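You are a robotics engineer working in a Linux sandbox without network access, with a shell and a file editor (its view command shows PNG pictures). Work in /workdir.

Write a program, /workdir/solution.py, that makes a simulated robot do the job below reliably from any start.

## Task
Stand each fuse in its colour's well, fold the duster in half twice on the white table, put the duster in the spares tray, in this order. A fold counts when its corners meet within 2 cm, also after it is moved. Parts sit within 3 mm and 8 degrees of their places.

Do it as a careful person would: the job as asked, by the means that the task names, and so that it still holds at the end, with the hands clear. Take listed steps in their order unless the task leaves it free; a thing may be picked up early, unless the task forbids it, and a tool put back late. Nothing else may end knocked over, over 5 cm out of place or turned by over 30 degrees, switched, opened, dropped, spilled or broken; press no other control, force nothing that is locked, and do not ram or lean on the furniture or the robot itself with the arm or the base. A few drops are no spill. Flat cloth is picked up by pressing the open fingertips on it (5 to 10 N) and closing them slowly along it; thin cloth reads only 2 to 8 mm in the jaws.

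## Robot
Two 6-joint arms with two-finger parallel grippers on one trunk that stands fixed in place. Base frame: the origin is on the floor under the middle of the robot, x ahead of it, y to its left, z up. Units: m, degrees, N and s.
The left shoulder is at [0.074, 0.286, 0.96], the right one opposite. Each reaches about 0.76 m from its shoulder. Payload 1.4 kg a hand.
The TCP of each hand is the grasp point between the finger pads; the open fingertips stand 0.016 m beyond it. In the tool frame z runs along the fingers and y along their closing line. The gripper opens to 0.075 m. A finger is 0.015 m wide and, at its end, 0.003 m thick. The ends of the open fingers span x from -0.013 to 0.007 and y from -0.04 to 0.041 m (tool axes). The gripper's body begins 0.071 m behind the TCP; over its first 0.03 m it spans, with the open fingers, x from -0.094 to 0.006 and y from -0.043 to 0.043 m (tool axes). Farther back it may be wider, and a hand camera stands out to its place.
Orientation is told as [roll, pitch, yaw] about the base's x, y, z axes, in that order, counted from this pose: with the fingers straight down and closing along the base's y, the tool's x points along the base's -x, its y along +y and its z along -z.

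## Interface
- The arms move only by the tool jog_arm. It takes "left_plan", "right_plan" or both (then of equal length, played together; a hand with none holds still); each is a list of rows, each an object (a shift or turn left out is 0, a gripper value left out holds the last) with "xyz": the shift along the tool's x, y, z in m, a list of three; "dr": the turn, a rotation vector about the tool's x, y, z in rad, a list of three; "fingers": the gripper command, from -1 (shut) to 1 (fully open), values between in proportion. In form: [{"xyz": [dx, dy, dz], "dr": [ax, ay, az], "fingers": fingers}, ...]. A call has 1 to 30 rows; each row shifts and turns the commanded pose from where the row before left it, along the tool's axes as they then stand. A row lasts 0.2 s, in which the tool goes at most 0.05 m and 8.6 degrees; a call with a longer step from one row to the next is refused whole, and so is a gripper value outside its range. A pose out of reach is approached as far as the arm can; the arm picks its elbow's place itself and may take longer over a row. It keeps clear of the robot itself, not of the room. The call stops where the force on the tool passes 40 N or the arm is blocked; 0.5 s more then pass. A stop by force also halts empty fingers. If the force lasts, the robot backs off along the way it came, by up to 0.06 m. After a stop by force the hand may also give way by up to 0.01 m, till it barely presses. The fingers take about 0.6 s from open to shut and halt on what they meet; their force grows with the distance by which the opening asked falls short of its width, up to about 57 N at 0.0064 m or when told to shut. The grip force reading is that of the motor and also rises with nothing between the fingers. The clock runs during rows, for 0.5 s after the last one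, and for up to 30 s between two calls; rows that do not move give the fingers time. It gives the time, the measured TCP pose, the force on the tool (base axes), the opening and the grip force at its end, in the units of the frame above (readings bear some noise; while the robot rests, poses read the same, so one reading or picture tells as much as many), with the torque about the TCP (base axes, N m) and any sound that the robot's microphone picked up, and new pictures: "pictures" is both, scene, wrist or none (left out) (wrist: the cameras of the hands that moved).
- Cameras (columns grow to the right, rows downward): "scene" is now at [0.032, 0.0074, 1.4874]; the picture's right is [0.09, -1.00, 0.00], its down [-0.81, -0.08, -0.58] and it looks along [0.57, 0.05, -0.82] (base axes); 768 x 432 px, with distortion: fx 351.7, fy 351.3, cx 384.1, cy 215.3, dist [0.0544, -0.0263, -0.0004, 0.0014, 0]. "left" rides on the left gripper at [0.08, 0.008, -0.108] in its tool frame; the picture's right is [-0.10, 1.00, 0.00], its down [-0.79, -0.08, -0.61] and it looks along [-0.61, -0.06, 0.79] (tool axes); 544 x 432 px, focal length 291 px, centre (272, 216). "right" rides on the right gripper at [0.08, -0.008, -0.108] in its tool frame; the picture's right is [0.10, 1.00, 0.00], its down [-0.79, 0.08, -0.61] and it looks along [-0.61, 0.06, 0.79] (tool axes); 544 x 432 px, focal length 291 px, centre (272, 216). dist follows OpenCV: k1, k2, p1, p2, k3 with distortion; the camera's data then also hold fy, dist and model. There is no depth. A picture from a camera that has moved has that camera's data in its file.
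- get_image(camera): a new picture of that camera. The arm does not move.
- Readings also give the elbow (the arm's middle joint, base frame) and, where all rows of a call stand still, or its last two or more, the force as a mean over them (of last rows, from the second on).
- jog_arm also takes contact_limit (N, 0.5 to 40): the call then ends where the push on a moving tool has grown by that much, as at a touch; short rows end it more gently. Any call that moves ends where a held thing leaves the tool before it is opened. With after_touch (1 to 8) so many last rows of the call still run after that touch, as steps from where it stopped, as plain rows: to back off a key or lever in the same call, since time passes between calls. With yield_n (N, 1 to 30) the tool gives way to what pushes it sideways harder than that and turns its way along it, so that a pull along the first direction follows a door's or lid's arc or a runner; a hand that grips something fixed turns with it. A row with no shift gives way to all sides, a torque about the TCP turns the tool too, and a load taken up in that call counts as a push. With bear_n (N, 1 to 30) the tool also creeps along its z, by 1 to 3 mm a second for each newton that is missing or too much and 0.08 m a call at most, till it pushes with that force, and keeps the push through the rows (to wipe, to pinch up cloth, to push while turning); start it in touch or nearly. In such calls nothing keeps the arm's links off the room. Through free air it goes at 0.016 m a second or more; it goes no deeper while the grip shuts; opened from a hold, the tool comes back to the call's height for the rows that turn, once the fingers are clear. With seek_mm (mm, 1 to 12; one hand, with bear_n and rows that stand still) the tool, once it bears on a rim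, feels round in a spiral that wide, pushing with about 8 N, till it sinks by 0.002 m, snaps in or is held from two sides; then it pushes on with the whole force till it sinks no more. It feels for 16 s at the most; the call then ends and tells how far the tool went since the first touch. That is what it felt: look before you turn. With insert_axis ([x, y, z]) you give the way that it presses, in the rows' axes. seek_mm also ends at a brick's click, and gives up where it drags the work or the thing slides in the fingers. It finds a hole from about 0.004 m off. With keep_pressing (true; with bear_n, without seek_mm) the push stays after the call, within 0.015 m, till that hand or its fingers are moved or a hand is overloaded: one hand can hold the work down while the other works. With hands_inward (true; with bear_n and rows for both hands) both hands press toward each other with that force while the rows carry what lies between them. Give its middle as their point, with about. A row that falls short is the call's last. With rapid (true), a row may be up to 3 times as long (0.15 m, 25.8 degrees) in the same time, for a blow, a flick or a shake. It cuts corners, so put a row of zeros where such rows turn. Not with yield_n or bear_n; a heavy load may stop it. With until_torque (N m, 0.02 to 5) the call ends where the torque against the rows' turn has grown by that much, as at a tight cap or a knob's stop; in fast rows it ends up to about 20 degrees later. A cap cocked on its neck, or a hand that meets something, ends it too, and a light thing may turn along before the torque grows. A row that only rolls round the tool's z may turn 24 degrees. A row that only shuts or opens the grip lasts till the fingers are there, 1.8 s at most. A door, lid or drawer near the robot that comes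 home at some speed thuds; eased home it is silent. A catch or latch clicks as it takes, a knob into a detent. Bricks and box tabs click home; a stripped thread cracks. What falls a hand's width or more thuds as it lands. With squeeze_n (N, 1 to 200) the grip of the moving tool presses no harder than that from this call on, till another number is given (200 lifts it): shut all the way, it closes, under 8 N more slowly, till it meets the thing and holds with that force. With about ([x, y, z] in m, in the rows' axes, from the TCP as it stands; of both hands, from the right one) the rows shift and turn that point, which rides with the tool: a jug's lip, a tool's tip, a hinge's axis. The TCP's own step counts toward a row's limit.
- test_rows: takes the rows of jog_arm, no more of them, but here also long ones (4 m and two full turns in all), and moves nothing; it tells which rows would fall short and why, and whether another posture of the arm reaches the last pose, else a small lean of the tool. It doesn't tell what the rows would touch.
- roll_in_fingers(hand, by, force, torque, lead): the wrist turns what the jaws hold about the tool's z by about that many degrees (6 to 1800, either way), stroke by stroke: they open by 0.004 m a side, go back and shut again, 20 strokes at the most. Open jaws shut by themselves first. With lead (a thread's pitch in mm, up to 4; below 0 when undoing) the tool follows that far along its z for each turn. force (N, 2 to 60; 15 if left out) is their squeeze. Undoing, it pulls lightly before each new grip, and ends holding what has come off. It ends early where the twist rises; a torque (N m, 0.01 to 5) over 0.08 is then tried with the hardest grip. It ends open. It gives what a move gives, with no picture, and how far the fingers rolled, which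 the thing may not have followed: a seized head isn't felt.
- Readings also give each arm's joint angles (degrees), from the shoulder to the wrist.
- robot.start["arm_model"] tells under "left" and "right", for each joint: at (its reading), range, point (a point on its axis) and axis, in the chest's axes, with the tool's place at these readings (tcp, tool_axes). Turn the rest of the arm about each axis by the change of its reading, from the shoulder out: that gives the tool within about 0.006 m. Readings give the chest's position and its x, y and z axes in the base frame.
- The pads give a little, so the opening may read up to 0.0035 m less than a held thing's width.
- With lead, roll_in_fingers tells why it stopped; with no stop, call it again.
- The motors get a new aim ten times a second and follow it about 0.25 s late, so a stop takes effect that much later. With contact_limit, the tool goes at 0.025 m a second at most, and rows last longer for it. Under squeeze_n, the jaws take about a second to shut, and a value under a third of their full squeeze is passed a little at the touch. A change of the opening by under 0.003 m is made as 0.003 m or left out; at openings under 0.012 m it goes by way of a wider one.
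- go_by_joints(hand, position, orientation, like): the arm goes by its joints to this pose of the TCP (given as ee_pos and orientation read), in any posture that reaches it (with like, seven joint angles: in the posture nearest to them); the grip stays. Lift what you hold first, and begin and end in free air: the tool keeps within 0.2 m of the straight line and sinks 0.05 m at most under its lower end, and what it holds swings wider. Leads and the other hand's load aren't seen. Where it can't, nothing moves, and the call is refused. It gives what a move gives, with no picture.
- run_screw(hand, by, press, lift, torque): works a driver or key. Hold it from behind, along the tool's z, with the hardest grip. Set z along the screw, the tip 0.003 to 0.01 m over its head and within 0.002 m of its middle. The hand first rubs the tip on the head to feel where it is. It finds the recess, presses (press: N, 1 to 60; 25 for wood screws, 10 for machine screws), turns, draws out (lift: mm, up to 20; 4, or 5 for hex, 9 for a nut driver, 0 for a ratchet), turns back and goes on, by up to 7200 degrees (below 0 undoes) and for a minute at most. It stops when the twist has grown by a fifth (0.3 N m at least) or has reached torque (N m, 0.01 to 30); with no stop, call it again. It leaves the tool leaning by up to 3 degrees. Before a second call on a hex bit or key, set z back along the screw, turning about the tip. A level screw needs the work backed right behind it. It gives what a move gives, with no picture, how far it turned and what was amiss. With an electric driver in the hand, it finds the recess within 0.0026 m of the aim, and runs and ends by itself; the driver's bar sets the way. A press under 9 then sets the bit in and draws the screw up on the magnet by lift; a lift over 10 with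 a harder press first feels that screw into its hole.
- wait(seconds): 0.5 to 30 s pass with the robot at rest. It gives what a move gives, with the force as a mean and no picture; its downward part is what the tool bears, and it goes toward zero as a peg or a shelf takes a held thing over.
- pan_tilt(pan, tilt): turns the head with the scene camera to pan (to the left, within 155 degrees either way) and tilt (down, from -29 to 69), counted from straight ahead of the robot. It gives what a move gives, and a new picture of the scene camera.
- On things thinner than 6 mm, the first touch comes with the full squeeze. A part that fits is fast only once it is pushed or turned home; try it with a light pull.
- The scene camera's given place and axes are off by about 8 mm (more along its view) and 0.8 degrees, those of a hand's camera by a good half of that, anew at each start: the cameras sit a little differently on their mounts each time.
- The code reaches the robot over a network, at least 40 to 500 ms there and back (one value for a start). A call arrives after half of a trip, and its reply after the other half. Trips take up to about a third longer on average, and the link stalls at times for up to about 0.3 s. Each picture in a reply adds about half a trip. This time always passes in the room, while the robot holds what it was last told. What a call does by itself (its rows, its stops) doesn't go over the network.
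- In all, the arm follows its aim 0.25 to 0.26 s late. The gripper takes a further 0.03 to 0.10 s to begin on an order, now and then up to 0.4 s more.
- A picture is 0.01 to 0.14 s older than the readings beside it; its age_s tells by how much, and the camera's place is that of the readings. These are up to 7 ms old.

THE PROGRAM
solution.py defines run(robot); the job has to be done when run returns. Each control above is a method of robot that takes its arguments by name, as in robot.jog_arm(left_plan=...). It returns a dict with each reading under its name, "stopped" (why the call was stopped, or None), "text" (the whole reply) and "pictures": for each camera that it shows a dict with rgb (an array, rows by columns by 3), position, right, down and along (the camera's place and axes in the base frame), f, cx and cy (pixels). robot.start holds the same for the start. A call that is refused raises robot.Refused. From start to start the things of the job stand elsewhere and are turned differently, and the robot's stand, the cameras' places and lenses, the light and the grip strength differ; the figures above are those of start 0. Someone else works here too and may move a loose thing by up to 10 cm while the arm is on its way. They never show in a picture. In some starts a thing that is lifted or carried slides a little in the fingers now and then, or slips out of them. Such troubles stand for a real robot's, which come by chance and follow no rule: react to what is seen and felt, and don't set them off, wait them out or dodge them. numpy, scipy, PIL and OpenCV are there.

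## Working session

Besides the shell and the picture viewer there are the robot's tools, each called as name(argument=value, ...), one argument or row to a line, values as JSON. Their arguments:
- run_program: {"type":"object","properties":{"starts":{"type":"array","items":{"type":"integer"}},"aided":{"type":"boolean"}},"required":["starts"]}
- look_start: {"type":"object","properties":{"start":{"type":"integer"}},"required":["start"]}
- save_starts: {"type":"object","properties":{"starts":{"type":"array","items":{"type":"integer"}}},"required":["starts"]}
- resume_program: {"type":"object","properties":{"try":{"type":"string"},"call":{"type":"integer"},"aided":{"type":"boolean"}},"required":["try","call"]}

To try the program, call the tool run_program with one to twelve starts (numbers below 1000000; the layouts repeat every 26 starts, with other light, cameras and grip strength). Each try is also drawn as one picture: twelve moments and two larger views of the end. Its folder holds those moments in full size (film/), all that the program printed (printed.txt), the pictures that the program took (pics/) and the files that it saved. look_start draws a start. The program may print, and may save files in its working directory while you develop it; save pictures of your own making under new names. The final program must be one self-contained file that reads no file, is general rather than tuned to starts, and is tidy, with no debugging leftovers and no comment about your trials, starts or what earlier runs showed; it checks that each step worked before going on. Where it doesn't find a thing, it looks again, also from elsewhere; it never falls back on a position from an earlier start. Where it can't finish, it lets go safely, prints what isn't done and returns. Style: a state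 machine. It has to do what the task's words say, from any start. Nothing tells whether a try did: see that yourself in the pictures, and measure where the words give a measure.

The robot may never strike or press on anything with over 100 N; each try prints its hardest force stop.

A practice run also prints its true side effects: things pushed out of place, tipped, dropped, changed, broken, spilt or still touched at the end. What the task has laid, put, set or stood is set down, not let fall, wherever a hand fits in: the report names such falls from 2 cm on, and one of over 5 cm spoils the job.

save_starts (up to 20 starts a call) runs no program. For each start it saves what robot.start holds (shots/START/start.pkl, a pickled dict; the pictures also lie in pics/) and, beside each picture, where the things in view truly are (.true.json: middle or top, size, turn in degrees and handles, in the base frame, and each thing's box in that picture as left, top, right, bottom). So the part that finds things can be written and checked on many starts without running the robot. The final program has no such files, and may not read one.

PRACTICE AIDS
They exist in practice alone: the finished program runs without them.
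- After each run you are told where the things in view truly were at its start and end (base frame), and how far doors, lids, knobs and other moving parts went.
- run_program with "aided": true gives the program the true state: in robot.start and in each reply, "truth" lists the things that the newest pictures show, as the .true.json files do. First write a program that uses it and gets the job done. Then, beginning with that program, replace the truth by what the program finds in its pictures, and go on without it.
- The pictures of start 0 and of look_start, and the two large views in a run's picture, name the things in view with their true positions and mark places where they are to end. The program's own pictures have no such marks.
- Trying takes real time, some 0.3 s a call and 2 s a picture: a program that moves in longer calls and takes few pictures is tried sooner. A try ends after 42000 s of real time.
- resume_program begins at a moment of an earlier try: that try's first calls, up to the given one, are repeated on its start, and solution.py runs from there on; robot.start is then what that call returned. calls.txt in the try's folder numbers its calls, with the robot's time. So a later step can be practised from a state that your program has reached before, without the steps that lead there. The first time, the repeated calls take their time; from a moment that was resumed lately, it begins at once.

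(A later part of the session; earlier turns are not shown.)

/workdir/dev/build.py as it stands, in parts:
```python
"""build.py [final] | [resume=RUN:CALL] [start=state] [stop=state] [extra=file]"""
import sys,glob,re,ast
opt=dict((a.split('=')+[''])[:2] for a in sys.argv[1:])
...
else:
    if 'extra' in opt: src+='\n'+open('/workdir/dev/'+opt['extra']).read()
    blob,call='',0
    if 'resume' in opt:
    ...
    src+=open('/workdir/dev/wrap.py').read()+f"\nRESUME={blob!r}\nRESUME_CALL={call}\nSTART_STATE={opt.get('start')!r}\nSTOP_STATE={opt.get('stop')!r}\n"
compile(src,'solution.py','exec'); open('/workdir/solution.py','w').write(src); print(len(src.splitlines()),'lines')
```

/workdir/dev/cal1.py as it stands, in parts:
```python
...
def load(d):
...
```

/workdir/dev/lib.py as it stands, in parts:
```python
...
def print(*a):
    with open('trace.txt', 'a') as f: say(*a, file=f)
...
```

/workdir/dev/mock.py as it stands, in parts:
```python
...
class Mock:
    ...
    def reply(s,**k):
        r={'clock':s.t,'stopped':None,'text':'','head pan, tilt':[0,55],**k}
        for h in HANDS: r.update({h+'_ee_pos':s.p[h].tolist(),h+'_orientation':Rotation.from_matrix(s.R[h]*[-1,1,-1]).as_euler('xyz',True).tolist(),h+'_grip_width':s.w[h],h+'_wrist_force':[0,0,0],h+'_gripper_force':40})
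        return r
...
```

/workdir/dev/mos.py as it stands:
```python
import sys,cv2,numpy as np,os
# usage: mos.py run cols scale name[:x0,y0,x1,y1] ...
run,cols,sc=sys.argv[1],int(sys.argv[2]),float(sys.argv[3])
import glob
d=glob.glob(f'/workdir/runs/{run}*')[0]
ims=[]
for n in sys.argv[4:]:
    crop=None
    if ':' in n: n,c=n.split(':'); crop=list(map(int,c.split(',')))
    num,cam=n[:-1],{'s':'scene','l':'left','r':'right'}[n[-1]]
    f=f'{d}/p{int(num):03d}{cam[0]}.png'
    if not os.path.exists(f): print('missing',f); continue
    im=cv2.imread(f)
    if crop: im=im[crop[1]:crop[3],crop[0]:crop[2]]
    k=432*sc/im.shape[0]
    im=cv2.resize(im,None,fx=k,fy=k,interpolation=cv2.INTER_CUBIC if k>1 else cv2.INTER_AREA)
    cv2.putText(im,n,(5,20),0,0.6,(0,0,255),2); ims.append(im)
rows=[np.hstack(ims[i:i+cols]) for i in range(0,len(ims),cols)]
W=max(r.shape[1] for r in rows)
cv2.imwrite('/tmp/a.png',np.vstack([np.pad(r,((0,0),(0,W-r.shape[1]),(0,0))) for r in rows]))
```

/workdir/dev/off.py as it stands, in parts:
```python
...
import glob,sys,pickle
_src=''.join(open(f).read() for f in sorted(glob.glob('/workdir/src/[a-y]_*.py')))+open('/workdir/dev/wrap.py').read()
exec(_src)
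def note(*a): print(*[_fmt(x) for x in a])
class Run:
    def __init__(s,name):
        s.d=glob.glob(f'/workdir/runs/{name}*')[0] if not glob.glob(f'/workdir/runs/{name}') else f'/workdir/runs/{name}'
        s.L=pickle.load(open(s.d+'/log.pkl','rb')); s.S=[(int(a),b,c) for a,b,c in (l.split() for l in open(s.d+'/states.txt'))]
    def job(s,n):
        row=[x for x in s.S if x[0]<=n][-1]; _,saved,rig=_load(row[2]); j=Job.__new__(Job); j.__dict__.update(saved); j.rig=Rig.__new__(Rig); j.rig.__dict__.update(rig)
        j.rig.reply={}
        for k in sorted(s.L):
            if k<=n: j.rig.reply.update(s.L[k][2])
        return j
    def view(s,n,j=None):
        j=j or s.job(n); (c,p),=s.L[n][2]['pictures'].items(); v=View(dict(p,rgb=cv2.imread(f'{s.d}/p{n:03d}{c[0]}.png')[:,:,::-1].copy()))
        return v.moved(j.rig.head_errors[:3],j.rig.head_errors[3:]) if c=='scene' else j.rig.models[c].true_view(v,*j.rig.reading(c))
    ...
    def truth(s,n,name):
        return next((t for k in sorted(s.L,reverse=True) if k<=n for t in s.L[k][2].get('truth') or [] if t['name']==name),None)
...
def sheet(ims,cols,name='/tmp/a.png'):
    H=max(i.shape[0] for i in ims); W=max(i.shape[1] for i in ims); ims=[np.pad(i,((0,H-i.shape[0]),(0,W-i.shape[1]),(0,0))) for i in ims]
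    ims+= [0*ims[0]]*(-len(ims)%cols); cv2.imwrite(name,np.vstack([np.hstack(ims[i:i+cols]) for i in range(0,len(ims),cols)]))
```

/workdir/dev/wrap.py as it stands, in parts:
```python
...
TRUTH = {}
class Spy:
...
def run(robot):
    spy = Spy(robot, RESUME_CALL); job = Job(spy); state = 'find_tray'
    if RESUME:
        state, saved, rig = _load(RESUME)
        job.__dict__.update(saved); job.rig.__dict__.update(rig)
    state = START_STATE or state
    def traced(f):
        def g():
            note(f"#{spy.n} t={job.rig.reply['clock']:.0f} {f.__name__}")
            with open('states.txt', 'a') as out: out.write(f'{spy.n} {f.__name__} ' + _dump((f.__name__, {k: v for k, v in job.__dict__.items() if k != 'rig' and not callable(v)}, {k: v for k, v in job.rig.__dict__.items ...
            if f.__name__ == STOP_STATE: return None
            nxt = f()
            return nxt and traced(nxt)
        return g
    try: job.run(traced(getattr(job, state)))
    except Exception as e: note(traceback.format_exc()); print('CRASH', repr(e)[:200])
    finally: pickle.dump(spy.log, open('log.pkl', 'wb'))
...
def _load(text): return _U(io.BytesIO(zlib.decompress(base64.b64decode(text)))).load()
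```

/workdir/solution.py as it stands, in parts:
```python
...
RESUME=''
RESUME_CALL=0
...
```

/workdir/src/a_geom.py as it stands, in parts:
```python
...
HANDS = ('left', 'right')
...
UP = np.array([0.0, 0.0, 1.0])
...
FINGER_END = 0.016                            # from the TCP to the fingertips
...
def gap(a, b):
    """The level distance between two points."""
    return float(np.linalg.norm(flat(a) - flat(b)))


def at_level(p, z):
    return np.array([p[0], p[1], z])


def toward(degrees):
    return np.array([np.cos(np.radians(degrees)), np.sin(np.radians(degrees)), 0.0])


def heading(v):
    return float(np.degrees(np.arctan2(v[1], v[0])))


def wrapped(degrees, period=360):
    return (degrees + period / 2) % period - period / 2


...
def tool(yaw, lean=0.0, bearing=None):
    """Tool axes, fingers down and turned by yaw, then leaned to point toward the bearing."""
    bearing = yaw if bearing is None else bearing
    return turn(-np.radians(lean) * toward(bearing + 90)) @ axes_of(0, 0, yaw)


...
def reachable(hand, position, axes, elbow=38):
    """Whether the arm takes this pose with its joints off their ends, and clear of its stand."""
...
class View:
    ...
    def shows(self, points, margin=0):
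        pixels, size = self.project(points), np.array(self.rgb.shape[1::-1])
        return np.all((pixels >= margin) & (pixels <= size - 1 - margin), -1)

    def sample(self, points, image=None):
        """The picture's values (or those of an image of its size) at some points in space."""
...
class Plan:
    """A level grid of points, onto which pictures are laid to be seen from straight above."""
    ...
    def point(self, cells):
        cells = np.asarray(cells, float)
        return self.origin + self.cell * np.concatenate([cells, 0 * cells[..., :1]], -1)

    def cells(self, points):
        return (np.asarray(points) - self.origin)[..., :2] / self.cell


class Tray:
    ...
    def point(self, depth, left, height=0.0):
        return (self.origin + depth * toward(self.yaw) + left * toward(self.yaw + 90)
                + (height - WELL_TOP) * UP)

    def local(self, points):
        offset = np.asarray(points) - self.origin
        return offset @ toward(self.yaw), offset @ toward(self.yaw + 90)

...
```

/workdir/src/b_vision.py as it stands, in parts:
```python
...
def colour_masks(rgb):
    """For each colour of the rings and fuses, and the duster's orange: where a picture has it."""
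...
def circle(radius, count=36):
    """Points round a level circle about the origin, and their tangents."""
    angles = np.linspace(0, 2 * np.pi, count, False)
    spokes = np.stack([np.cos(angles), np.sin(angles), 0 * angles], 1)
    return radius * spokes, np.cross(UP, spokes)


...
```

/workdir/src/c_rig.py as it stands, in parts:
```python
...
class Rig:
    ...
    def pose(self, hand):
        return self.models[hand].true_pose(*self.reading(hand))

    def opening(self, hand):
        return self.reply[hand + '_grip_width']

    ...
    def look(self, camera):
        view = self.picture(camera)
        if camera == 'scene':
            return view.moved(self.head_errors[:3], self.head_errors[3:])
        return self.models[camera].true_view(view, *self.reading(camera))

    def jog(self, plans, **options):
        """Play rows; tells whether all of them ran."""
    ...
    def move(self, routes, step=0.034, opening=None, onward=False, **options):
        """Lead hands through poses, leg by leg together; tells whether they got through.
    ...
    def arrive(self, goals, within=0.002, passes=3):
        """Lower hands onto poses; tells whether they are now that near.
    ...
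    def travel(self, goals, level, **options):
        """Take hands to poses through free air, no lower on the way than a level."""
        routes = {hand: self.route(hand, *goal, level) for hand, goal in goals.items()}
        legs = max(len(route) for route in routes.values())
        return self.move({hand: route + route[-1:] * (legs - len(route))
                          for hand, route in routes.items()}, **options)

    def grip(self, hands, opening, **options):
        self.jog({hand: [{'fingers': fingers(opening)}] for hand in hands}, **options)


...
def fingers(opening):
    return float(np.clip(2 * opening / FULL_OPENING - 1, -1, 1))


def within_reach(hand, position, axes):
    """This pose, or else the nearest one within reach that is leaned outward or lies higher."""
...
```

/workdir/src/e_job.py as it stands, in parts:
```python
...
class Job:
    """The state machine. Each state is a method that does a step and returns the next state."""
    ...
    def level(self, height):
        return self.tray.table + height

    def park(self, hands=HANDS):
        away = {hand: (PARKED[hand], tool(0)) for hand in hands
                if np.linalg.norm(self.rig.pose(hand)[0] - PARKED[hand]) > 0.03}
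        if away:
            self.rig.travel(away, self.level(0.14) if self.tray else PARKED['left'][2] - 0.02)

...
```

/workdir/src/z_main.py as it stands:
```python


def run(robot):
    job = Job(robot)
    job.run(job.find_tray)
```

View /tmp/b.png

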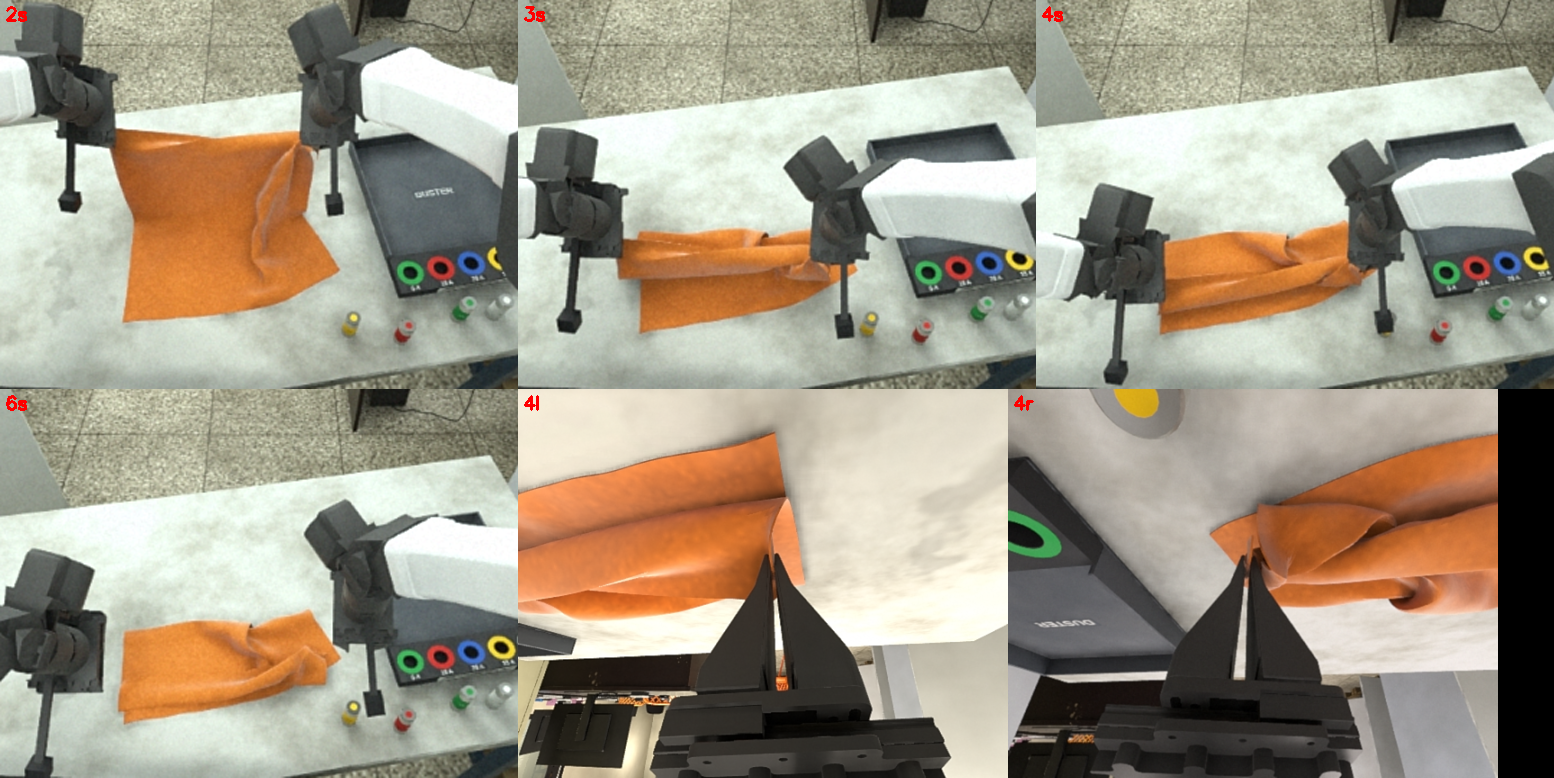

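View /tmp/a.png

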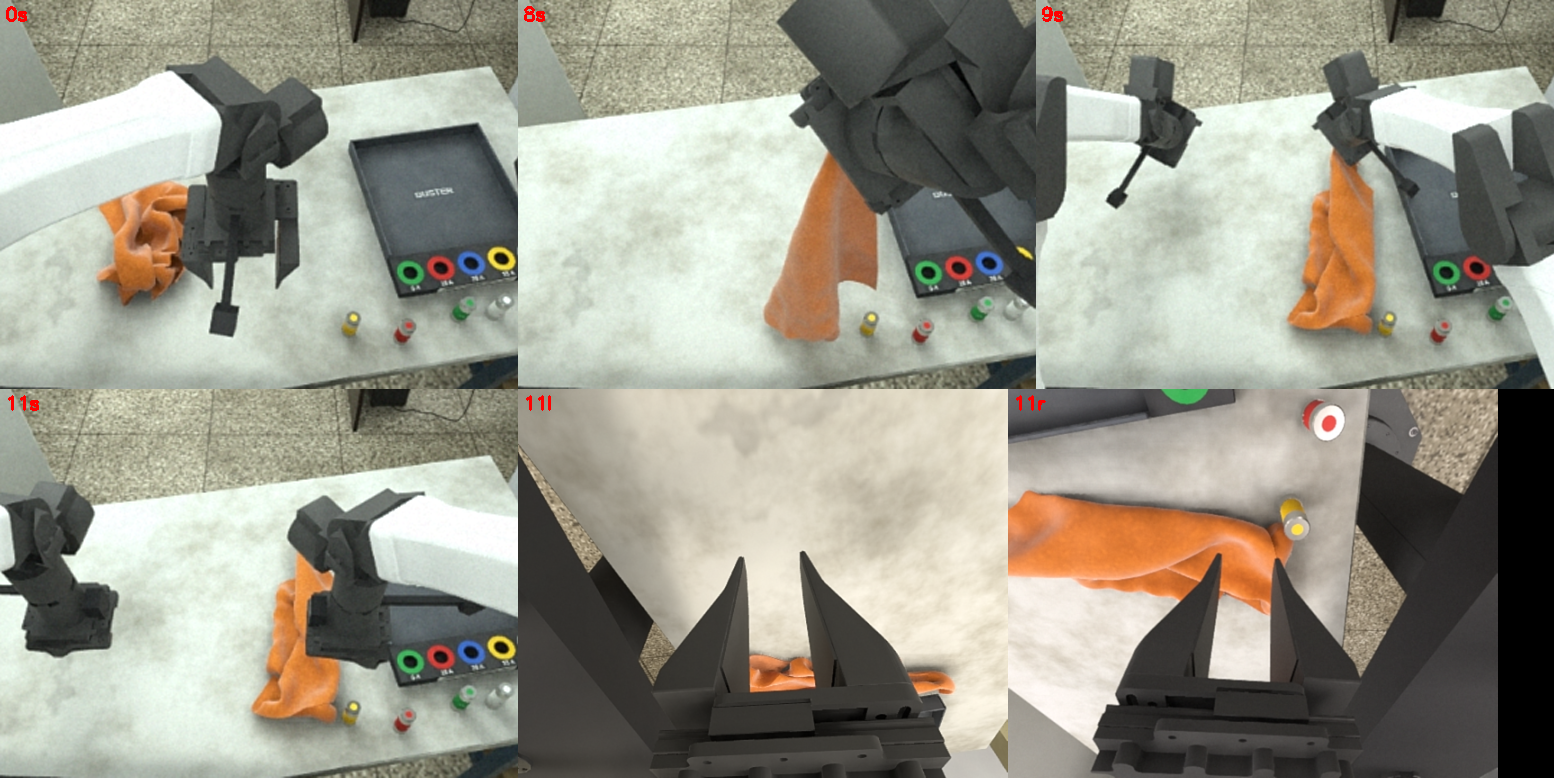

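```bash
cd /workdir && cat > src/d_cloth_vision.py <<'E'


# ------------------------------------------------------------------------------------ the duster

class Corner:
    """A square corner of the duster's outline: its tip, the way that it points, and how plain it is."""

    def __init__(self, tip, bearing, plainness=1.0):
        self.tip, self.bearing, self.plainness = np.asarray(tip, float), float(bearing), plainness

    def inside(self, depth):
        return self.tip - depth * toward(self.bearing)


class Outline:
    """The duster as one picture shows it, laid onto a level plane."""

    def __init__(self, view, middle, half=0.45, cell=0.0015):
        self.plan = Plan(middle, half, cell)
        self.rgb, self.seen = view.sample(self.plan.points), view.shows(self.plan.points, 2)
        red, green, blue = np.moveaxis(view.rgb.astype(np.float32), 2, 0)
        orange = ndimage.binary_dilation(colour_masks(view.rgb)['orange'] & (blue < 0.55 * red))
        warmth = view.sample(self.plan.points, (red - blue) * orange) * self.seen
        plain = cv2.dilate(warmth, np.ones((7, 7), np.uint8))
        labels, count = ndimage.label((warmth > 0.5 * plain) & (warmth > 25))
        sizes = np.bincount(labels.ravel(), minlength=2)[1:]
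        self.mask = ndimage.binary_fill_holes(labels == 1 + sizes.argmax())
        self.area = self.mask.sum() * cell ** 2
        rims = cv2.findContours(self.mask.astype(np.uint8), cv2.RETR_EXTERNAL, cv2.CHAIN_APPROX_NONE)[0]
        self.rim = self.plan.point(rims[0][:, 0]) if rims else np.zeros((0, 3))

    def corners(self, side=0.03):
        """The places where two straight edges of this length meet squarely, the plainest first."""
        count, found = int(side / self.plan.cell), []
        if len(self.rim) < 6 * count:
            return found
        before, after = np.roll(self.rim, count, 0) - self.rim, np.roll(self.rim, -count, 0) - self.rim
        bend = np.arctan2(np.cross(before, after)[:, 2], (before * after).sum(1)) % (2 * np.pi)
        for index in np.nonzero((bend == ndimage.minimum_filter1d(bend, count, mode='wrap'))
                                & (bend < 2.2))[0]:
            lines = []
            for way in (-1, 1):
                points = self.rim[(index + way * np.arange(3, count + 1)) % len(self.rim), :2]
                _, spread, axes = np.linalg.svd(points - points.mean(0), full_matrices=False)
                along = axes[0] * np.sign(axes[0] @ (points[-1] - points[0]))
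                lines.append((points.mean(0), along, spread[1] / np.sqrt(len(points))))
            (first, one, rough), (second, other, rougher) = lines
            angle = np.degrees(np.arccos(np.clip(one @ other, -1, 1)))
            if abs(angle - 90) < 35:
                tip = first + one * np.linalg.solve(np.array([one, -other]).T, second - first)[0]
                tip = at_level(tip, self.rim[0, 2])
                misfit = np.array([(angle - 90) / 20, rough / 0.0012, rougher / 0.0012,
                                   gap(tip, self.rim[index]) / 0.006])
                found.append(Corner(tip, heading(-one - other), np.exp(-0.5 * misfit @ misfit)))
        return sorted(found, key=lambda corner: -corner.plainness)
E
cat >> dev/off.py <<'E'
def planimg(o,corners=(),size=420,pts=()):
    im=o.rgb[:,:,::-1].copy(); im[~o.seen]=0
    c=o.plan.cells(o.rim) if len(o.rim) else np.array([[0,0],[100,100.]]); lo=c.min(0); hi=c.max(0); mid=(lo+hi)/2; h=max(hi-lo)/2+12; k=size/(2*h)
    M=np.array([[0,-k,k*(mid[1]+h)],[-k,0,k*(mid[0]+h)]]); im=cv2.warpAffine(im,M,(size,size),flags=cv2.INTER_CUBIC)
    f=lambda p: tuple(np.int32(np.round(M@[*o.plan.cells(p),1])))
    for p in o.rim[::2]: cv2.circle(im,f(p),0,(0,255,0),-1)
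    for q in corners:
        cv2.line(im,f(q.tip),f(q.inside(0.02)),(255,0,0),1,16); cv2.putText(im,'%.2f'%q.plainness,tuple(np.clip(f(q.inside(-0.008)),12,size-35)),0,0.45,(255,0,0),1,16)
    for p in pts: cv2.circle(im,f(np.array(p)),3,(255,0,255),-1)
    return im
E
cat > /tmp/t.py <<'E'
exec(open('dev/off.py').read())
ims=[]
for name in ('013_start2','013_start10','013_start23','013_start5','012_start3','012_start7','012_start20','012_start13'):
    R=Run(name); n=[k for k in R.L if 'scene' in (R.L[k][2].get('pictures') or {})][-1]
    j=R.job(n); v=R.view(n,j); o=Outline(v,j.tray.point(0.1,0.45)); cs=o.corners(); t=R.truth(n,'duster')
    print(name,round(o.area,4),[(c.tip[:2].round(3),round(c.bearing),round(c.plainness,2)) for c in cs],t['own_corners'][2:])
    ims.append(planimg(o,cs,400,t['own_corners']))
sheet(ims,4)
E
python /tmp/t.py | cut -c1-300
```

```text
013_start2 0.038 [(array([0.575, 0.407]), 84, np.float64(0.7)), (array([0.477, 0.169]), -145, np.float64(0.41)), (array([0.606, 0.186]), -28, np.float64(0.34)), (array([0.39 , 0.255]), -172, np.float64(0.14))] [[0.487, 0.169, 0.741], [0.581, 0.404, 0.741]]
013_start10 0.0388 [(array([0.518, 0.366]), 84, np.float64(0.81)), (array([0.418, 0.126]), -146, np.float64(0.56)), (array([0.545, 0.141]), -28, np.float64(0.38)), (array([0.312, 0.262]), 180, np.float64(0.14)), (array([0.331, 0.213]), -172, np.float64(0.13))] [[0.41, 0.129, 0.741], [0.502, 0.366, 0
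013_start23 0.0366 [(array([0.559, 0.143]), -153, np.float64(0.63)), (array([0.688, 0.37 ]), 74, np.float64(0.53)), (array([0.689, 0.146]), -32, np.float64(0.31)), (array([0.481, 0.242]), 178, np.float64(0.29)), (array([0.699, 0.3  ]), 80, np.float64(0.28)), (array([0.709, 0.323]), -31, np.float64(0
013_start5 0.0374 [(array([0.439, 0.061]), -154, np.float64(0.6)), (array([0.573, 0.277]), 75, np.float64(0.58)), (array([0.566, 0.058]), -35, np.float64(0.18)), (array([0.357, 0.21 ]), 170, np.float64(0.1)), (array([0.371, 0.156]), -172, np.float64(0.05))] [[0.433, 0.059, 0.741], [0.563, 0.277, 0.7
012_start3 0.0382 [(array([0.596, 0.316]), 75, np.float64(0.57)), (array([0.458, 0.099]), -153, np.float64(0.42)), (array([0.586, 0.095]), -38, np.float64(0.32)), (array([0.377, 0.251]), 171, np.float64(0.07)), (array([0.393, 0.196]), -170, np.float64(0.03))] [[0.455, 0.098, 0.741], [0.592, 0.312, 0
012_start7 0.0392 [(array([0.522, 0.394]), 84, np.float64(0.73)), (array([0.422, 0.154]), -146, np.float64(0.66)), (array([0.55, 0.17]), -26, np.float64(0.25)), (array([0.334, 0.24 ]), -170, np.float64(0.08))] [[0.421, 0.153, 0.741], [0.514, 0.389, 0.741]]
012_start20 0.0387 [(array([0.536, 0.345]), 81, np.float64(0.81)), (array([0.425, 0.112]), -149, np.float64(0.54)), (array([0.554, 0.121]), -30, np.float64(0.18)), (array([0.344, 0.201]), -170, np.float64(0.13)), (array([0.325, 0.251]), 179, np.float64(0.13))] [[0.428, 0.116, 0.741], [0.533, 0.347, 
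012_start13 0.0364 [(array([0.539, 0.338]), 84, np.float64(0.52)), (array([0.445, 0.103]), -143, np.float64(0.39)), (array([0.569, 0.121]), -26, np.float64(0.39)), (array([0.36 , 0.186]), -168, np.float64(0.18))] [[0.435, 0.103, 0.741], [0.528, 0.339, 0.741]]
```

View /tmp/a.png

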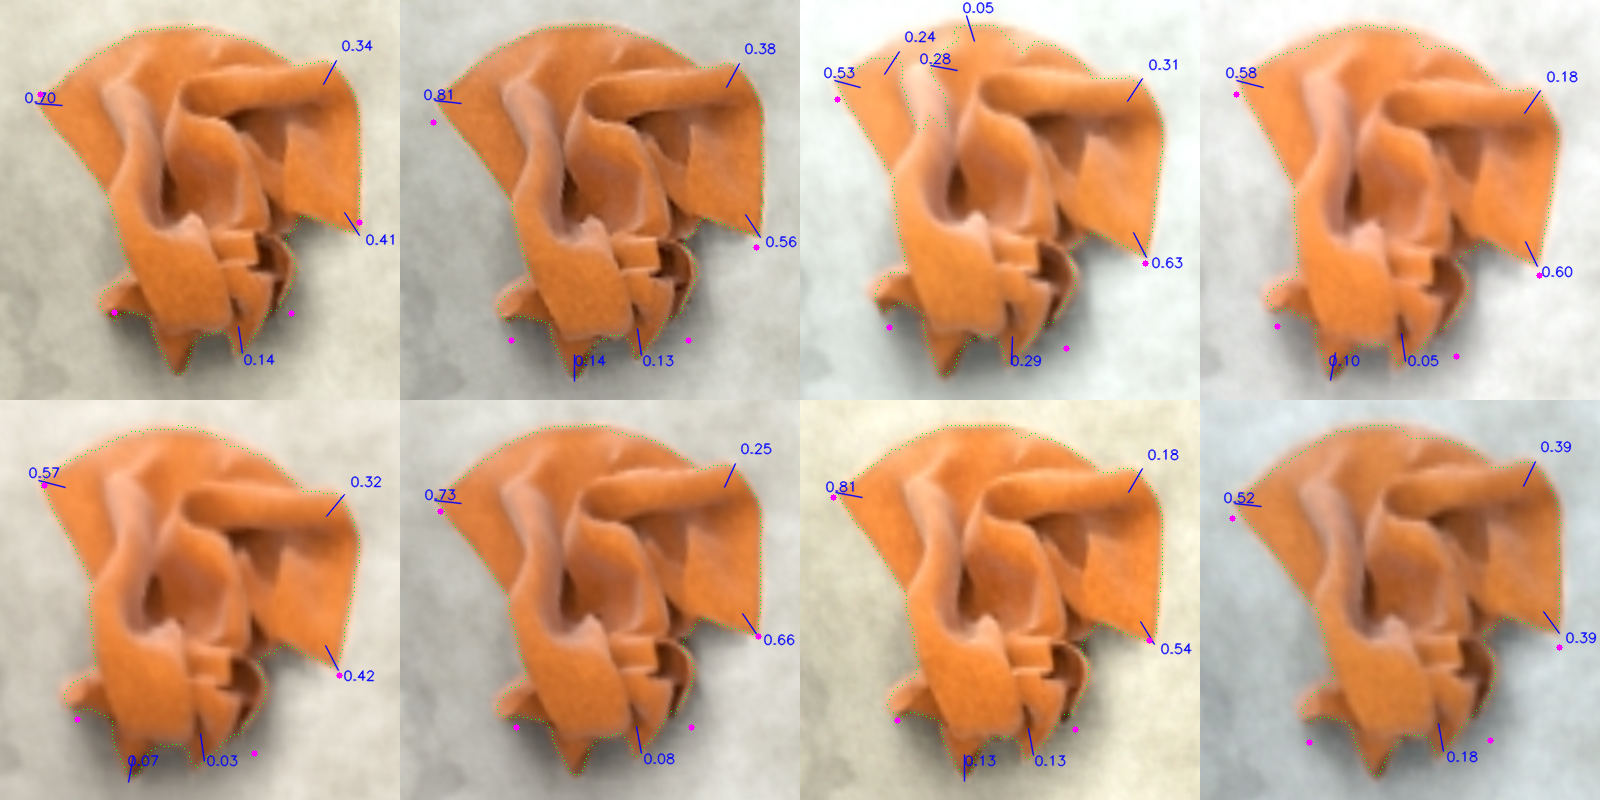

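```bash
cd /workdir && python - <<'E'
import json,glob,numpy as np
for s in range(26):
    t=json.load(open(glob.glob(f'/workdir/shots/{s}/pics/*scene*.true.json')[0])); t={x['name']:x for x in (t if isinstance(t,list) else t['things'])}
    T=t['white table']; a=np.radians(T['yaw']+90); U=np.array([np.cos(a),np.sin(a)]); V=np.array([-U[1],U[0]]); c=np.array(T['top'][:2])
    f=lambda p:'(%.3f %.3f)'%((np.array(p[:2])-c)@U,(np.array(p[:2])-c)@V)
    edge=lambda y: c[0]+(-0.295-(y-c[1])*U[1])/U[0]
    d=t.get('duster')
    print(s,'yaw %.0f'%np.degrees(a),T['size'],'tray',f(t['spares tray']['top']),t['spares tray']['yaw']-T['yaw'],'duster',d and f(d['centre']),d and f(d['own_corners'][2]),'edge x at y=-.1,.1,.3: %.2f %.2f %.2f'%(edge(-.1),edge(.1),edge(.3)),'tray left y %.2f'%(c-0.172*V-0.19*U)[1], 'left end y %.2f'%(c+0.53*V-0.295*U)[1])
E
```

```text
0 yaw 13 [1.06, 0.59] tray (-0.006 -0.299) 0.0 duster (-0.032 0.213) (-0.064 0.114) edge x at y=-.1,.1,.3: 0.31 0.27 0.22 tray left y -0.16 left end y 0.50Traceback (most recent call last):
  File "<stdin>", line 8, in <module>
KeyError: 'top'
```

```bash
cd /workdir && python - <<'E'
import json,glob,numpy as np
for s in range(26):
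    t={}
    for f in glob.glob(f'/workdir/shots/{s}/pics/*.true.json'):
        u=json.load(open(f)); t.update({x['name']:x for x in (u if isinstance(u,list) else u['things'])})
    T=t['white table']; P=lambda x: x.get('top') or x.get('centre'); a=np.radians(T['yaw']+90); U=np.array([np.cos(a),np.sin(a)]); V=np.array([-U[1],U[0]]); c=np.array(P(T)[:2])
    f=lambda p:'(%.3f %.3f)'%((np.array(p[:2])-c)@U,(np.array(p[:2])-c)@V)
    edge=lambda y: c[0]+(-0.295-(y-c[1])*U[1])/U[0]
    d=t.get('duster')
    print(s,'yaw %.0f'%np.degrees(a),'tray',f(P(t['spares tray'])),t['spares tray']['yaw']-T['yaw'],'c2',d and f(d['own_corners'][2]),'edge %.2f %.2f %.2f'%(edge(-.1),edge(.1),edge(.3)),'tray y %.2f'%(c-0.172*V-0.19*U)[1], 'end y %.2f'%(c+0.53*V-0.295*U)[1])
E
```

```text
0 yaw 13 tray (-0.006 -0.299) 0.0 c2 (-0.064 0.114) edge 0.31 0.27 0.22 tray y -0.16 end y 0.50
1 yaw 9 tray (-0.036 -0.300) 0.0 c2 (-0.063 0.114) edge 0.25 0.22 0.18 tray y -0.22 end y 0.46
2 yaw 15 tray (-0.035 -0.300) 0.0 c2 (-0.065 0.114) edge 0.32 0.27 0.21 tray y -0.14 end y 0.51
3 yaw 4 tray (-0.034 -0.300) 0.0 c2 (-0.064 0.113) edge 0.24 0.22 0.21 tray y -0.19 end y 0.50
4 yaw 12 tray (-0.035 -0.299) 0.0 c2 (-0.064 0.114) edge 0.23 0.18 0.14 tray y -0.19 end y 0.47
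5 yaw 6 tray (-0.037 -0.300) 0.0 c2 (-0.063 0.114) edge 0.22 0.20 0.17 tray y -0.24 end y 0.45
6 yaw 4 tray (-0.038 -0.300) 0.0 c2 (-0.063 0.114) edge 0.20 0.19 0.18 tray y -0.24 end y 0.45
7 yaw 15 tray (-0.033 -0.300) 0.0 c2 (-0.065 0.114) edge 0.25 0.20 0.14 tray y -0.16 end y 0.50
8 yaw 16 tray (-0.032 -0.300) 0.0 c2 (-0.064 0.113) edge 0.25 0.19 0.13 tray y -0.10 end y 0.55
9 yaw 8 tray (-0.035 -0.300) 0.0 c2 (-0.065 0.114) edge 0.21 0.18 0.16 tray y -0.22 end y 0.46
10 yaw 15 tray (-0.033 -0.301) 0.0 c2 (-0.064 0.112) edge 0.23 0.18 0.13 tray y -0.18 end y 0.47
11 yaw 14 tray (-0.036 -0.300) 0.0 c2 (-0.063 0.114) edge 0.25 0.20 0.15 tray y -0.20 end y 0.45
12 yaw 10 tray (-0.037 -0.299) 0.0 c2 (-0.063 0.114) edge 0.23 0.19 0.15 tray y -0.16 end y 0.52
13 yaw 15 tray (-0.033 -0.301) 0.0 c2 (-0.065 0.113) edge 0.25 0.20 0.14 tray y -0.20 end y 0.45
14 yaw 11 tray (-0.036 -0.300) 0.0 c2 (-0.064 0.113) edge 0.24 0.20 0.16 tray y -0.21 end y 0.46
15 yaw 15 tray (-0.034 -0.299) 0.0 c2 (-0.065 0.114) edge 0.23 0.18 0.13 tray y -0.18 end y 0.47
16 yaw 15 tray (-0.038 -0.300) 0.0 c2 (-0.064 0.113) edge 0.24 0.18 0.13 tray y -0.17 end y 0.48
17 yaw 14 tray (-0.033 -0.301) 0.0 c2 (-0.065 0.113) edge 0.25 0.20 0.15 tray y -0.20 end y 0.45
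18 yaw 11 tray (-0.033 -0.300) 0.0 c2 (-0.065 0.113) edge 0.22 0.18 0.14 tray y -0.17 end y 0.50
19 yaw 7 tray (-0.034 -0.300) 0.0 c2 (-0.064 0.114) edge 0.24 0.21 0.19 tray y -0.22 end y 0.46
20 yaw 12 tray (-0.033 -0.300) 0.0 c2 (-0.065 0.113) edge 0.24 0.20 0.15 tray y -0.19 end y 0.48
21 yaw 5 tray (-0.035 -0.300) 0.0 c2 (-0.063 0.114) edge 0.21 0.19 0.17 tray y -0.23 end y 0.46
22 yaw 17 tray (-0.036 -0.300) 0.0 c2 (-0.064 0.114) edge 0.28 0.22 0.15 tray y -0.14 end y 0.50
23 yaw 9 tray (-0.036 -0.299) 0.0 c2 (-0.064 0.114) edge 0.36 0.33 0.30 tray y -0.16 end y 0.52
24 yaw 14 tray (-0.033 -0.301) 0.0 c2 (-0.065 0.112) edge 0.26 0.21 0.16 tray y -0.17 end y 0.48
25 yaw 8 tray (-0.032 -0.299) 0.0 c2 (-0.065 0.113) edge 0.22 0.19 0.17 tray y -0.20 end y 0.48
```

```bash
cd /workdir && sed -i "s/(blue < 0.55 \* red)/(blue < 0.7 * red)/" src/d_cloth_vision.py && python - <<'E'
p='dev/build.py'; s=open(p).read()
old=s[s.index("    blob,call='',0"):s.index("compile(src")]
new='''    blobs={}
    for item in filter(None,opt.get('resume','').split(',')):
        r,c=item.split(':'); d=(glob.glob(f'/workdir/runs/{r}') or glob.glob(f'/workdir/runs/{r}*'))[0]
        rows=[l.split() for l in open(d+'/states.txt')]
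        row=[x for x in rows if (x[0]==c or x[1]==c)][-1 if c.isdigit() else 0]; call=int(row[0])
        L=pickle.load(open(d+'/log.pkl','rb')); key=L[call][2]['clock'] if call in L else float(row[3])
        blobs[key]=(call,row[2]); print('resume',d[9:],'call',call,row[1])
    src+=open('/workdir/dev/wrap.py').read()+f"\\nRESUME={blobs!r}\\nSTART_STATE={opt.get('start')!r}\\nSTOP_STATE={opt.get('stop')!r}\\nVARIANT={opt.get('v')!r}\\n"
'''
s=s.replace(old,new).replace('import sys,glob,re,ast','import sys,glob,re,ast,pickle'); open(p,'w').write(s)
p='dev/wrap.py'; s=open(p).read()
s=s.replace("""    spy = Spy(robot, RESUME_CALL); job = Job(spy); state = 'find_tray'
    if RESUME:
        state, saved, rig = _load(RESUME)
""","""    call, blob = RESUME[min(RESUME, key=lambda t: abs(t - robot.start['clock']))] if RESUME else (0, '')
    spy = Spy(robot, call); job = Job(spy); state = 'find_tray'
    if RESUME:
        state, saved, rig = _load(blob)
""")
s=s.replace("if k not in ('robot', 'reply')})) + '\\n')","if k not in ('robot', 'reply')})) + f\" {job.rig.reply['clock']}\\n\")")
open(p,'w').write(s)
p='dev/off.py'; s=open(p).read()
s=s.replace("for a,b,c in (l.split() for l in","for a,b,c in (l.split()[:3] for l in"); open(p,'w').write(s)
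E
cat > src/f_cloth_job.py <<'E'

    # ------------------------------------------------------------------------------- duster

    def survey_duster(self):
        return None
E
cat > dev/x0.py <<'E'
DUSTER = 0.36
PINCH_TIP = np.array([0.002, 0, FINGER_END])
def tip_pose(point, axes): return point - axes @ PINCH_TIP, axes
def tip_of(self, hand):
    p, a = self.rig.pose(hand); return p + a @ PINCH_TIP
def truth(self, tag=''):
    t = TRUTH.get('duster')
    if t: note('TRUTH', tag, np.array(t['own_corners']), t.get('lies_open'), t.get('top_z'), {k: v for k, v in t.items() if k not in ('name','centre','corners','own_corners','lies_open','top_z','box')})
def status(self, tag, hands=HANDS):
    for h in hands: note('  ', tag, h, 1e3 * (tip_of(self, h) - self.level(0) * UP), 'w', self.rig.opening(h), self.rig.reply[h + '_gripper_force'], 'F', self.rig.reply[h + '_wrist_force'])
def pinch_axes(hand, point, wanted, period=180):
    best = []
    for yaw in range(-100, 101, 5):
        for lean in range(0, 43, 2):
            axes = tool(yaw, lean)
            if all(reachable(hand, *tip_pose(point + rise * UP, axes), elbow=32) for rise in (0, 0.03)):
                best.append((lean + 0.4 * abs(wrapped(yaw - wanted, period)) + 0.02 * abs(yaw), yaw, lean)); break
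    _, yaw, lean = min(best); note('  axes', hand, yaw, lean, 'wanted', wanted)
    return tool(yaw, lean)
def near_corner(self, view, corner, reach=0.04):
    found = [c for c in Outline(view, corner.tip, 0.12, 0.001).corners(0.025) if gap(c.tip, corner.tip) < reach and abs(wrapped(c.bearing - corner.bearing)) < 35]
    if found: note('  corner', found[0].tip, found[0].bearing, found[0].plainness, 'moved', 1e3 * (found[0].tip - corner.tip))
    else: note('  corner not found')
    return found[0] if found else corner
def press_close(self, hands, opening, force=6, rows=10, axis=True):
    rig = self.rig
    for hand in hands:
        plan = [{} for _ in range(8)] + [{'fingers': fingers(w)} for w in np.linspace(opening, 0, rows + 1)[1:]] + [{}] * 2
        extra = {'insert_axis': (-rig.pose(hand)[1][2]).tolist()} if axis else {}
        status(self, 'before', [hand])
        rig.jog({hand: plan}, bear_n=force, **extra)
        status(self, 'closed', [hand])
        if rig.reply[hand + '_gripper_force'] < 30: rig.grip([hand], 0); status(self, 'shut', [hand])
def pinch(self, corners, depth, opening, wanted=None, period=90, force=6):
    rig = self.rig
    axes = {h: pinch_axes(h, c.inside(depth), wanted[h] if wanted else c.bearing, period) for h, c in corners.items()}
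    rig.travel({h: within_reach(h, *tip_pose(c.inside(depth) + 0.06 * UP, axes[h])) for h, c in corners.items()}, self.level(0.13), opening=opening)
    corners = {h: near_corner(self, rig.look(h), c) for h, c in corners.items()}
    goals = {h: tip_pose(c.inside(depth) + 0.014 * UP, axes[h]) for h, c in corners.items()}
    rig.move({h: [g] for h, g in goals.items()}, step=0.015)
    rig.arrive(goals, passes=2)
    for h, c in corners.items(): note('  aim', h, 1e3 * c.inside(depth))
    press_close(self, list(corners), opening, force)
    for h in corners: rig.look(h)
    rig.move({h: [(rig.pose(h)[0] + 0.03 * UP, rig.pose(h)[1])] for h in corners}, step=0.01)
    status(self, 'lifted', list(corners))
    for h in corners: rig.look(h)
    return corners
def spot(self, depth, side, height):
    return self.bench[0] + depth * toward(self.bench[1]) + side * toward(self.bench[1] + 90) + height * UP
def set_bench(self):
    yaw = self.tray.yaw / 2
    for depth in np.arange(-0.1, 0.2, 0.01):
        origin = self.tray.point(depth, 0.37)
        ends = origin + np.outer([-0.18, 0.18], toward(yaw + 90))
        if ends[:, 0].min() > 0.31 and self.tray.local(ends)[0].min() > -0.095: break
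    self.bench = origin, yaw; note('bench', origin, yaw)
def both(self, points, half, yaws, **kw):
    routes = {h: [within_reach(h, *tip_pose(spot(self, d, s * (p[2] if len(p) > 2 else half), z), tool(yaws[h]))) for p in points for d, z in [p[:2]]] for h, s in zip(HANDS, (1, -1))}
    ok = self.rig.move(routes, **kw); status(self, 'moved'); return ok
def still(self, n, hands=HANDS): self.rig.jog({h: [{}] * n for h in hands})
def ramp(a, b, n): return [tuple(p) for p in np.linspace(a, b, n + 1)[1:]]
def yaw_of(axes): return heading(np.cross(axes[:, 1], UP))
E
cat > dev/x1.py <<'E'
exec_placeholder
def survey_duster(self):
    rig = self.rig; self.park(); set_bench(self)
    cs = Outline(rig.look('scene'), self.tray.point(0.1, 0.45)).corners()[:2]; truth(self)
    cs = dict(zip(HANDS, sorted(cs, key=lambda c: -c.tip[1])))
    self.cs = pinch(self, cs, 0.03, 0.032)
    return self.spread
def spread(self):
    rig = self.rig
    yaws = {h: yaw_of(rig.pose(h)[1]) for h in HANDS}
    both(self, [(0.14, 0.16, 0.13), (0.06, 0.30, 0.15), (0.02, 0.39, 0.16)], 0, yaws, step=0.03)
    still(self, 4); rig.look('scene'); truth(self, 'hang')
    both(self, ramp((0.02, 0.39), (0.0, 0.35), 1) + ramp((0, 0.35), (0.26, 0.09), 5) + [(0.27, 0.025)], 0.16, yaws, step=0.02)
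    rig.look('scene'); truth(self, 'laid')
    rig.grip(HANDS, 0.04)
    rig.move({h: [within_reach(h, rig.pose(h)[0] + 0.07 * UP, rig.pose(h)[1])] for h in HANDS})
    self.park(); rig.look('scene'); truth(self, 'free')
    return self.regrasp
def regrasp(self): return None
Job.survey_duster, Job.spread, Job.regrasp = survey_duster, spread, regrasp
E
sed -i '1d' dev/x1.py
python - <<'E'
p='/workdir/dev/build.py'; s=open(p).read()
s=s.replace("src+='\\n'+open('/workdir/dev/'+opt['extra']).read()","src+=''.join('\\n'+open('/workdir/dev/'+f+'.py').read() for f in opt['extra'].split(','))"); open(p,'w').write(s)
E
python dev/build.py resume=013_start10:survey_duster,013_start23:survey_duster extra=x0,x1
```

```text
Traceback (most recent call last):
  File "/workdir/dev/build.py", line 19, in <module>
    L=pickle.load(open(d+'/log.pkl','rb')); key=L[call][2]['clock'] if call in L else float(row[3])
                                                ~~~~~~~~~~^^^^^^^^^
KeyError: 'clock'
```

```bash
cd /workdir && python - <<'E'
p='dev/build.py'; s=open(p).read()
s=s.replace("key=L[call][2]['clock'] if call in L else float(row[3])","call=max([k for k in L if k<=call and 'clock' in L[k][2]] or [call]); key=L[call][2]['clock'] if call in L else float(row[3])"); open(p,'w').write(s)
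E
python dev/build.py resume=013_start10:survey_duster,013_start23:survey_duster extra=x0,x1; tail -3 runs/013_start10/calls.txt | cut -c1-150
```

```text
resume runs/013_start10 call 141 survey_duster
resume runs/013_start23 call 142 survey_duster
1302 lines
140 244.4 s jog_arm
141 247.4 s jog_arm
142 247.6 s get_image
```

resume_program(
  try="runs/013_start10",
  call=141,
  aided=true,
)

```text
start 10: the program ran to its end; ended at 299 s after 23 calls; force stops 0; side effects: none; picture: runs/014_start10/film.png
truly, at the start (base frame, m): green spare fuse middle [0.333, -0.297, 0.769], turned -60.0 degrees; red spare fuse middle [0.296, -0.118, 0.769], turned -77.0 degrees; blue spare fuse middle [0.362, -0.415, 0.769], turned -109.0 degrees; yellow spare fuse middle [0.31, -0.249, 0.769], turned -71.0 degrees; white spare fuse middle [0.34, -0.364, 0.769], turned -54.0 degrees; duster middle [0.413, 0.233, 0.762], its own corners [[0.342, 0.309, 0.741], [0.342, 0.179, 0.768], [0.41, 0.129, 0.741], [0.502, 0.366, 0.741]], 29% lying open; white table top [0.501, 0.037, 0.74], turned -75.0 degrees; spares tray top [0.577, -0.254, 0.744], turned -75.0 degrees; spares tray middle [0.547, -0.262, 0.755], turned -75.0 degrees
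truly, at the end (base frame, m): green spare fuse middle [0.397, -0.196, 0.773], turned -30.0 degrees; red spare fuse middle [0.411, -0.245, 0.773], turned -77.0 degrees; blue spare fuse middle [0.424, -0.295, 0.773], turned -79.0 degrees; yellow spare fuse middle [0.438, -0.344, 0.773], turned -70.0 degrees; white spare fuse middle [0.452, -0.394, 0.773], turned -53.0 degrees; duster middle [0.437, 0.24, 0.754], its own corners [[0.282, 0.253, 0.776], [0.399, 0.183, 0.741], [0.373, 0.184, 0.749], [0.592, 0.277, 0.76]], 26% lying open; white table top [0.501, 0.037, 0.74], turned -75.0 degrees; spares tray top [0.577, -0.254, 0.744], turned -75.0 degrees; spares tray middle [0.547, -0.262, 0.755], turned -75.0 degrees
Not done: fold the duster twice; put the duster in the tray
```

```bash
cd /workdir; cut -c1-230 runs/014_start10/trace.txt | grep -v ' pic '; ls runs/014_start10/*.png | tr '\n' ' '
```

```text
#141 t=247 survey_duster
bench [0.3317 0.0568 0.738] 6.787
TRUTH  [[0.342 0.309 0.741] [0.342 0.179 0.768] [0.41 0.129 0.741] [0.502 0.366 0.741]] 0.29 0.818 {}
  axes left -5 0 wanted 84.53
  axes right 35 24 wanted -146.4
  corner [0.5092 0.3545 0.738] 82.5 0.8999 moved [-8.9344 -10.9225 0]
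  corner [0.4124 0.1243 0.738] -145.8 0.795 moved [-5.0823 -1.6721 0]
   arrive {left: [-2.6342 -1.1682 -3.6714], right: [1.007 0.0186 -0.2626]} ([-0.1 -0.3 0.1], [0.2 0.4 -0])
   arrive {left: [-2.8549 -0.7611 -6.03]} ([-0.2 -0.6 -0.1])
  aim left [505.305 324.793 737.994]
  aim right [437.243 141.16 737.994]
   before left [502.272 324.074 7.9937] w 0.0316 0.1 F (-2.4, -0.4, -0.6)
   closed left [502.686 326.378 -0.3676] w 0.0022 52.9 F (2, -0.2, 8.1)
   before right [438.331 140.894 13.4575] w 0.0311 0.1 F (0.2, -0.7, -0.1)
   closed right [447.454 159.325 2.135] w 0 41.2 F (-2.5, -3.1, 7.3)
   lifted left [497.603 326.124 6.9156] w 0.0021 52.9 F (1.1, -0.4, -0.1)
   lifted right [437.313 147.139 9.3189] w 0 41 F (-2, -2.4, -0.1)
#155 t=279 spread
   moved left [338.873 218.939 392.744] w 0.0021 53 F (1.2, 0.2, -0.8)
   moved right [381.58 -89.654 386.742] w 0 41.3 F (0.2, -0.1, 0.3)
TRUTH hang [[0.27 0.26 0.803] [0.38 0.183 0.742] [0.327 0.205 0.864] [0.348 0.238 1.116]] 0.14 1.161 {}
   moved left [581.489 242.799 26.5335] w 0.0021 52.8 F (-0.2, -1.1, 0.4)
   moved right [620.636 -71.9271 29.3861] w 0 40.7 F (-4, -0.8, -0.1)
TRUTH laid [[0.283 0.253 0.778] [0.399 0.183 0.741] [0.373 0.185 0.748] [0.582 0.274 0.766]] 0.26 0.791 {}
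TRUTH free [[0.282 0.253 0.776] [0.399 0.183 0.741] [0.373 0.184 0.749] [0.592 0.277 0.76]] 0.26 0.792 {}
#164 t=299 regrasp
runs/014_start10/film.png runs/014_start10/p142s.png runs/014_start10/p144l.png runs/014_start10/p145r.png runs/014_start10/p151l.png runs/014_start10/p152r.png runs/014_start10/p154l.png runs/014_start10/p155r.png runs/014_start10/p158s.png runs/014_start10/p160s.png runs/014_start10/p164s.png 
```

```bash
cd /workdir && python dev/mos.py 014_start10 4 0.9 144l 151l 154l 158s:200,60,560,330 145r 152r 155r 164s:200,60,560,330; python - <<'E'
import pickle
L=pickle.load(open('/workdir/runs/014_start10/log.pkl','rb'))
print(L[150][2]['text'][:900])
E
```

```text
clock: 276.9
left_ee_pos: [0.4972, 0.3348, 0.7573]
left_orientation: [1.7, 2.2, -5.5]
left_wrist_force: [2.1, -0.9, 7.2]
left_mean force: [1.57, -0.49, 7.32]
left_ft_torque: [0.02, 0.04, -0.01]
left_grip_width: 0.0022
left_gripper_force: 52.8
left_joint angles: [-2.9, 62.1, 0.0, 62.0, 57.8, 92.0, -8.5]
left_elbow: [0.3131, 0.3132, 1.0831]
right_ee_pos: [0.438, 0.1626, 0.7602]
right_orientation: [3.2, -27.9, 35.5]
right_wrist_force: [-2.5, -3.1, 7.3]
right_mean force: [-0.93, -1.41, 5.66]
right_ft_torque: [0.02, -0.02, 0.03]
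right_grip_width: 0.0
right_gripper_force: 41.2
right_joint angles: [50.9, 74.1, 0.0, 38.6, 39.5, 94.0, 13.5]
right_elbow: [0.2331, -0.088, 1.0319]
right joints allow a turn about the tool's z of: [100.0, -130.0]
chest position: [-0.0004, -0.0, 0.9599]
chest axes: [[1.0, 0.0, 0.0002], [0.0, 1.0, 0.0002], [-0.0002, -0.0002, 1.0]]
head pan, tilt: [4.9, 63.4]
```

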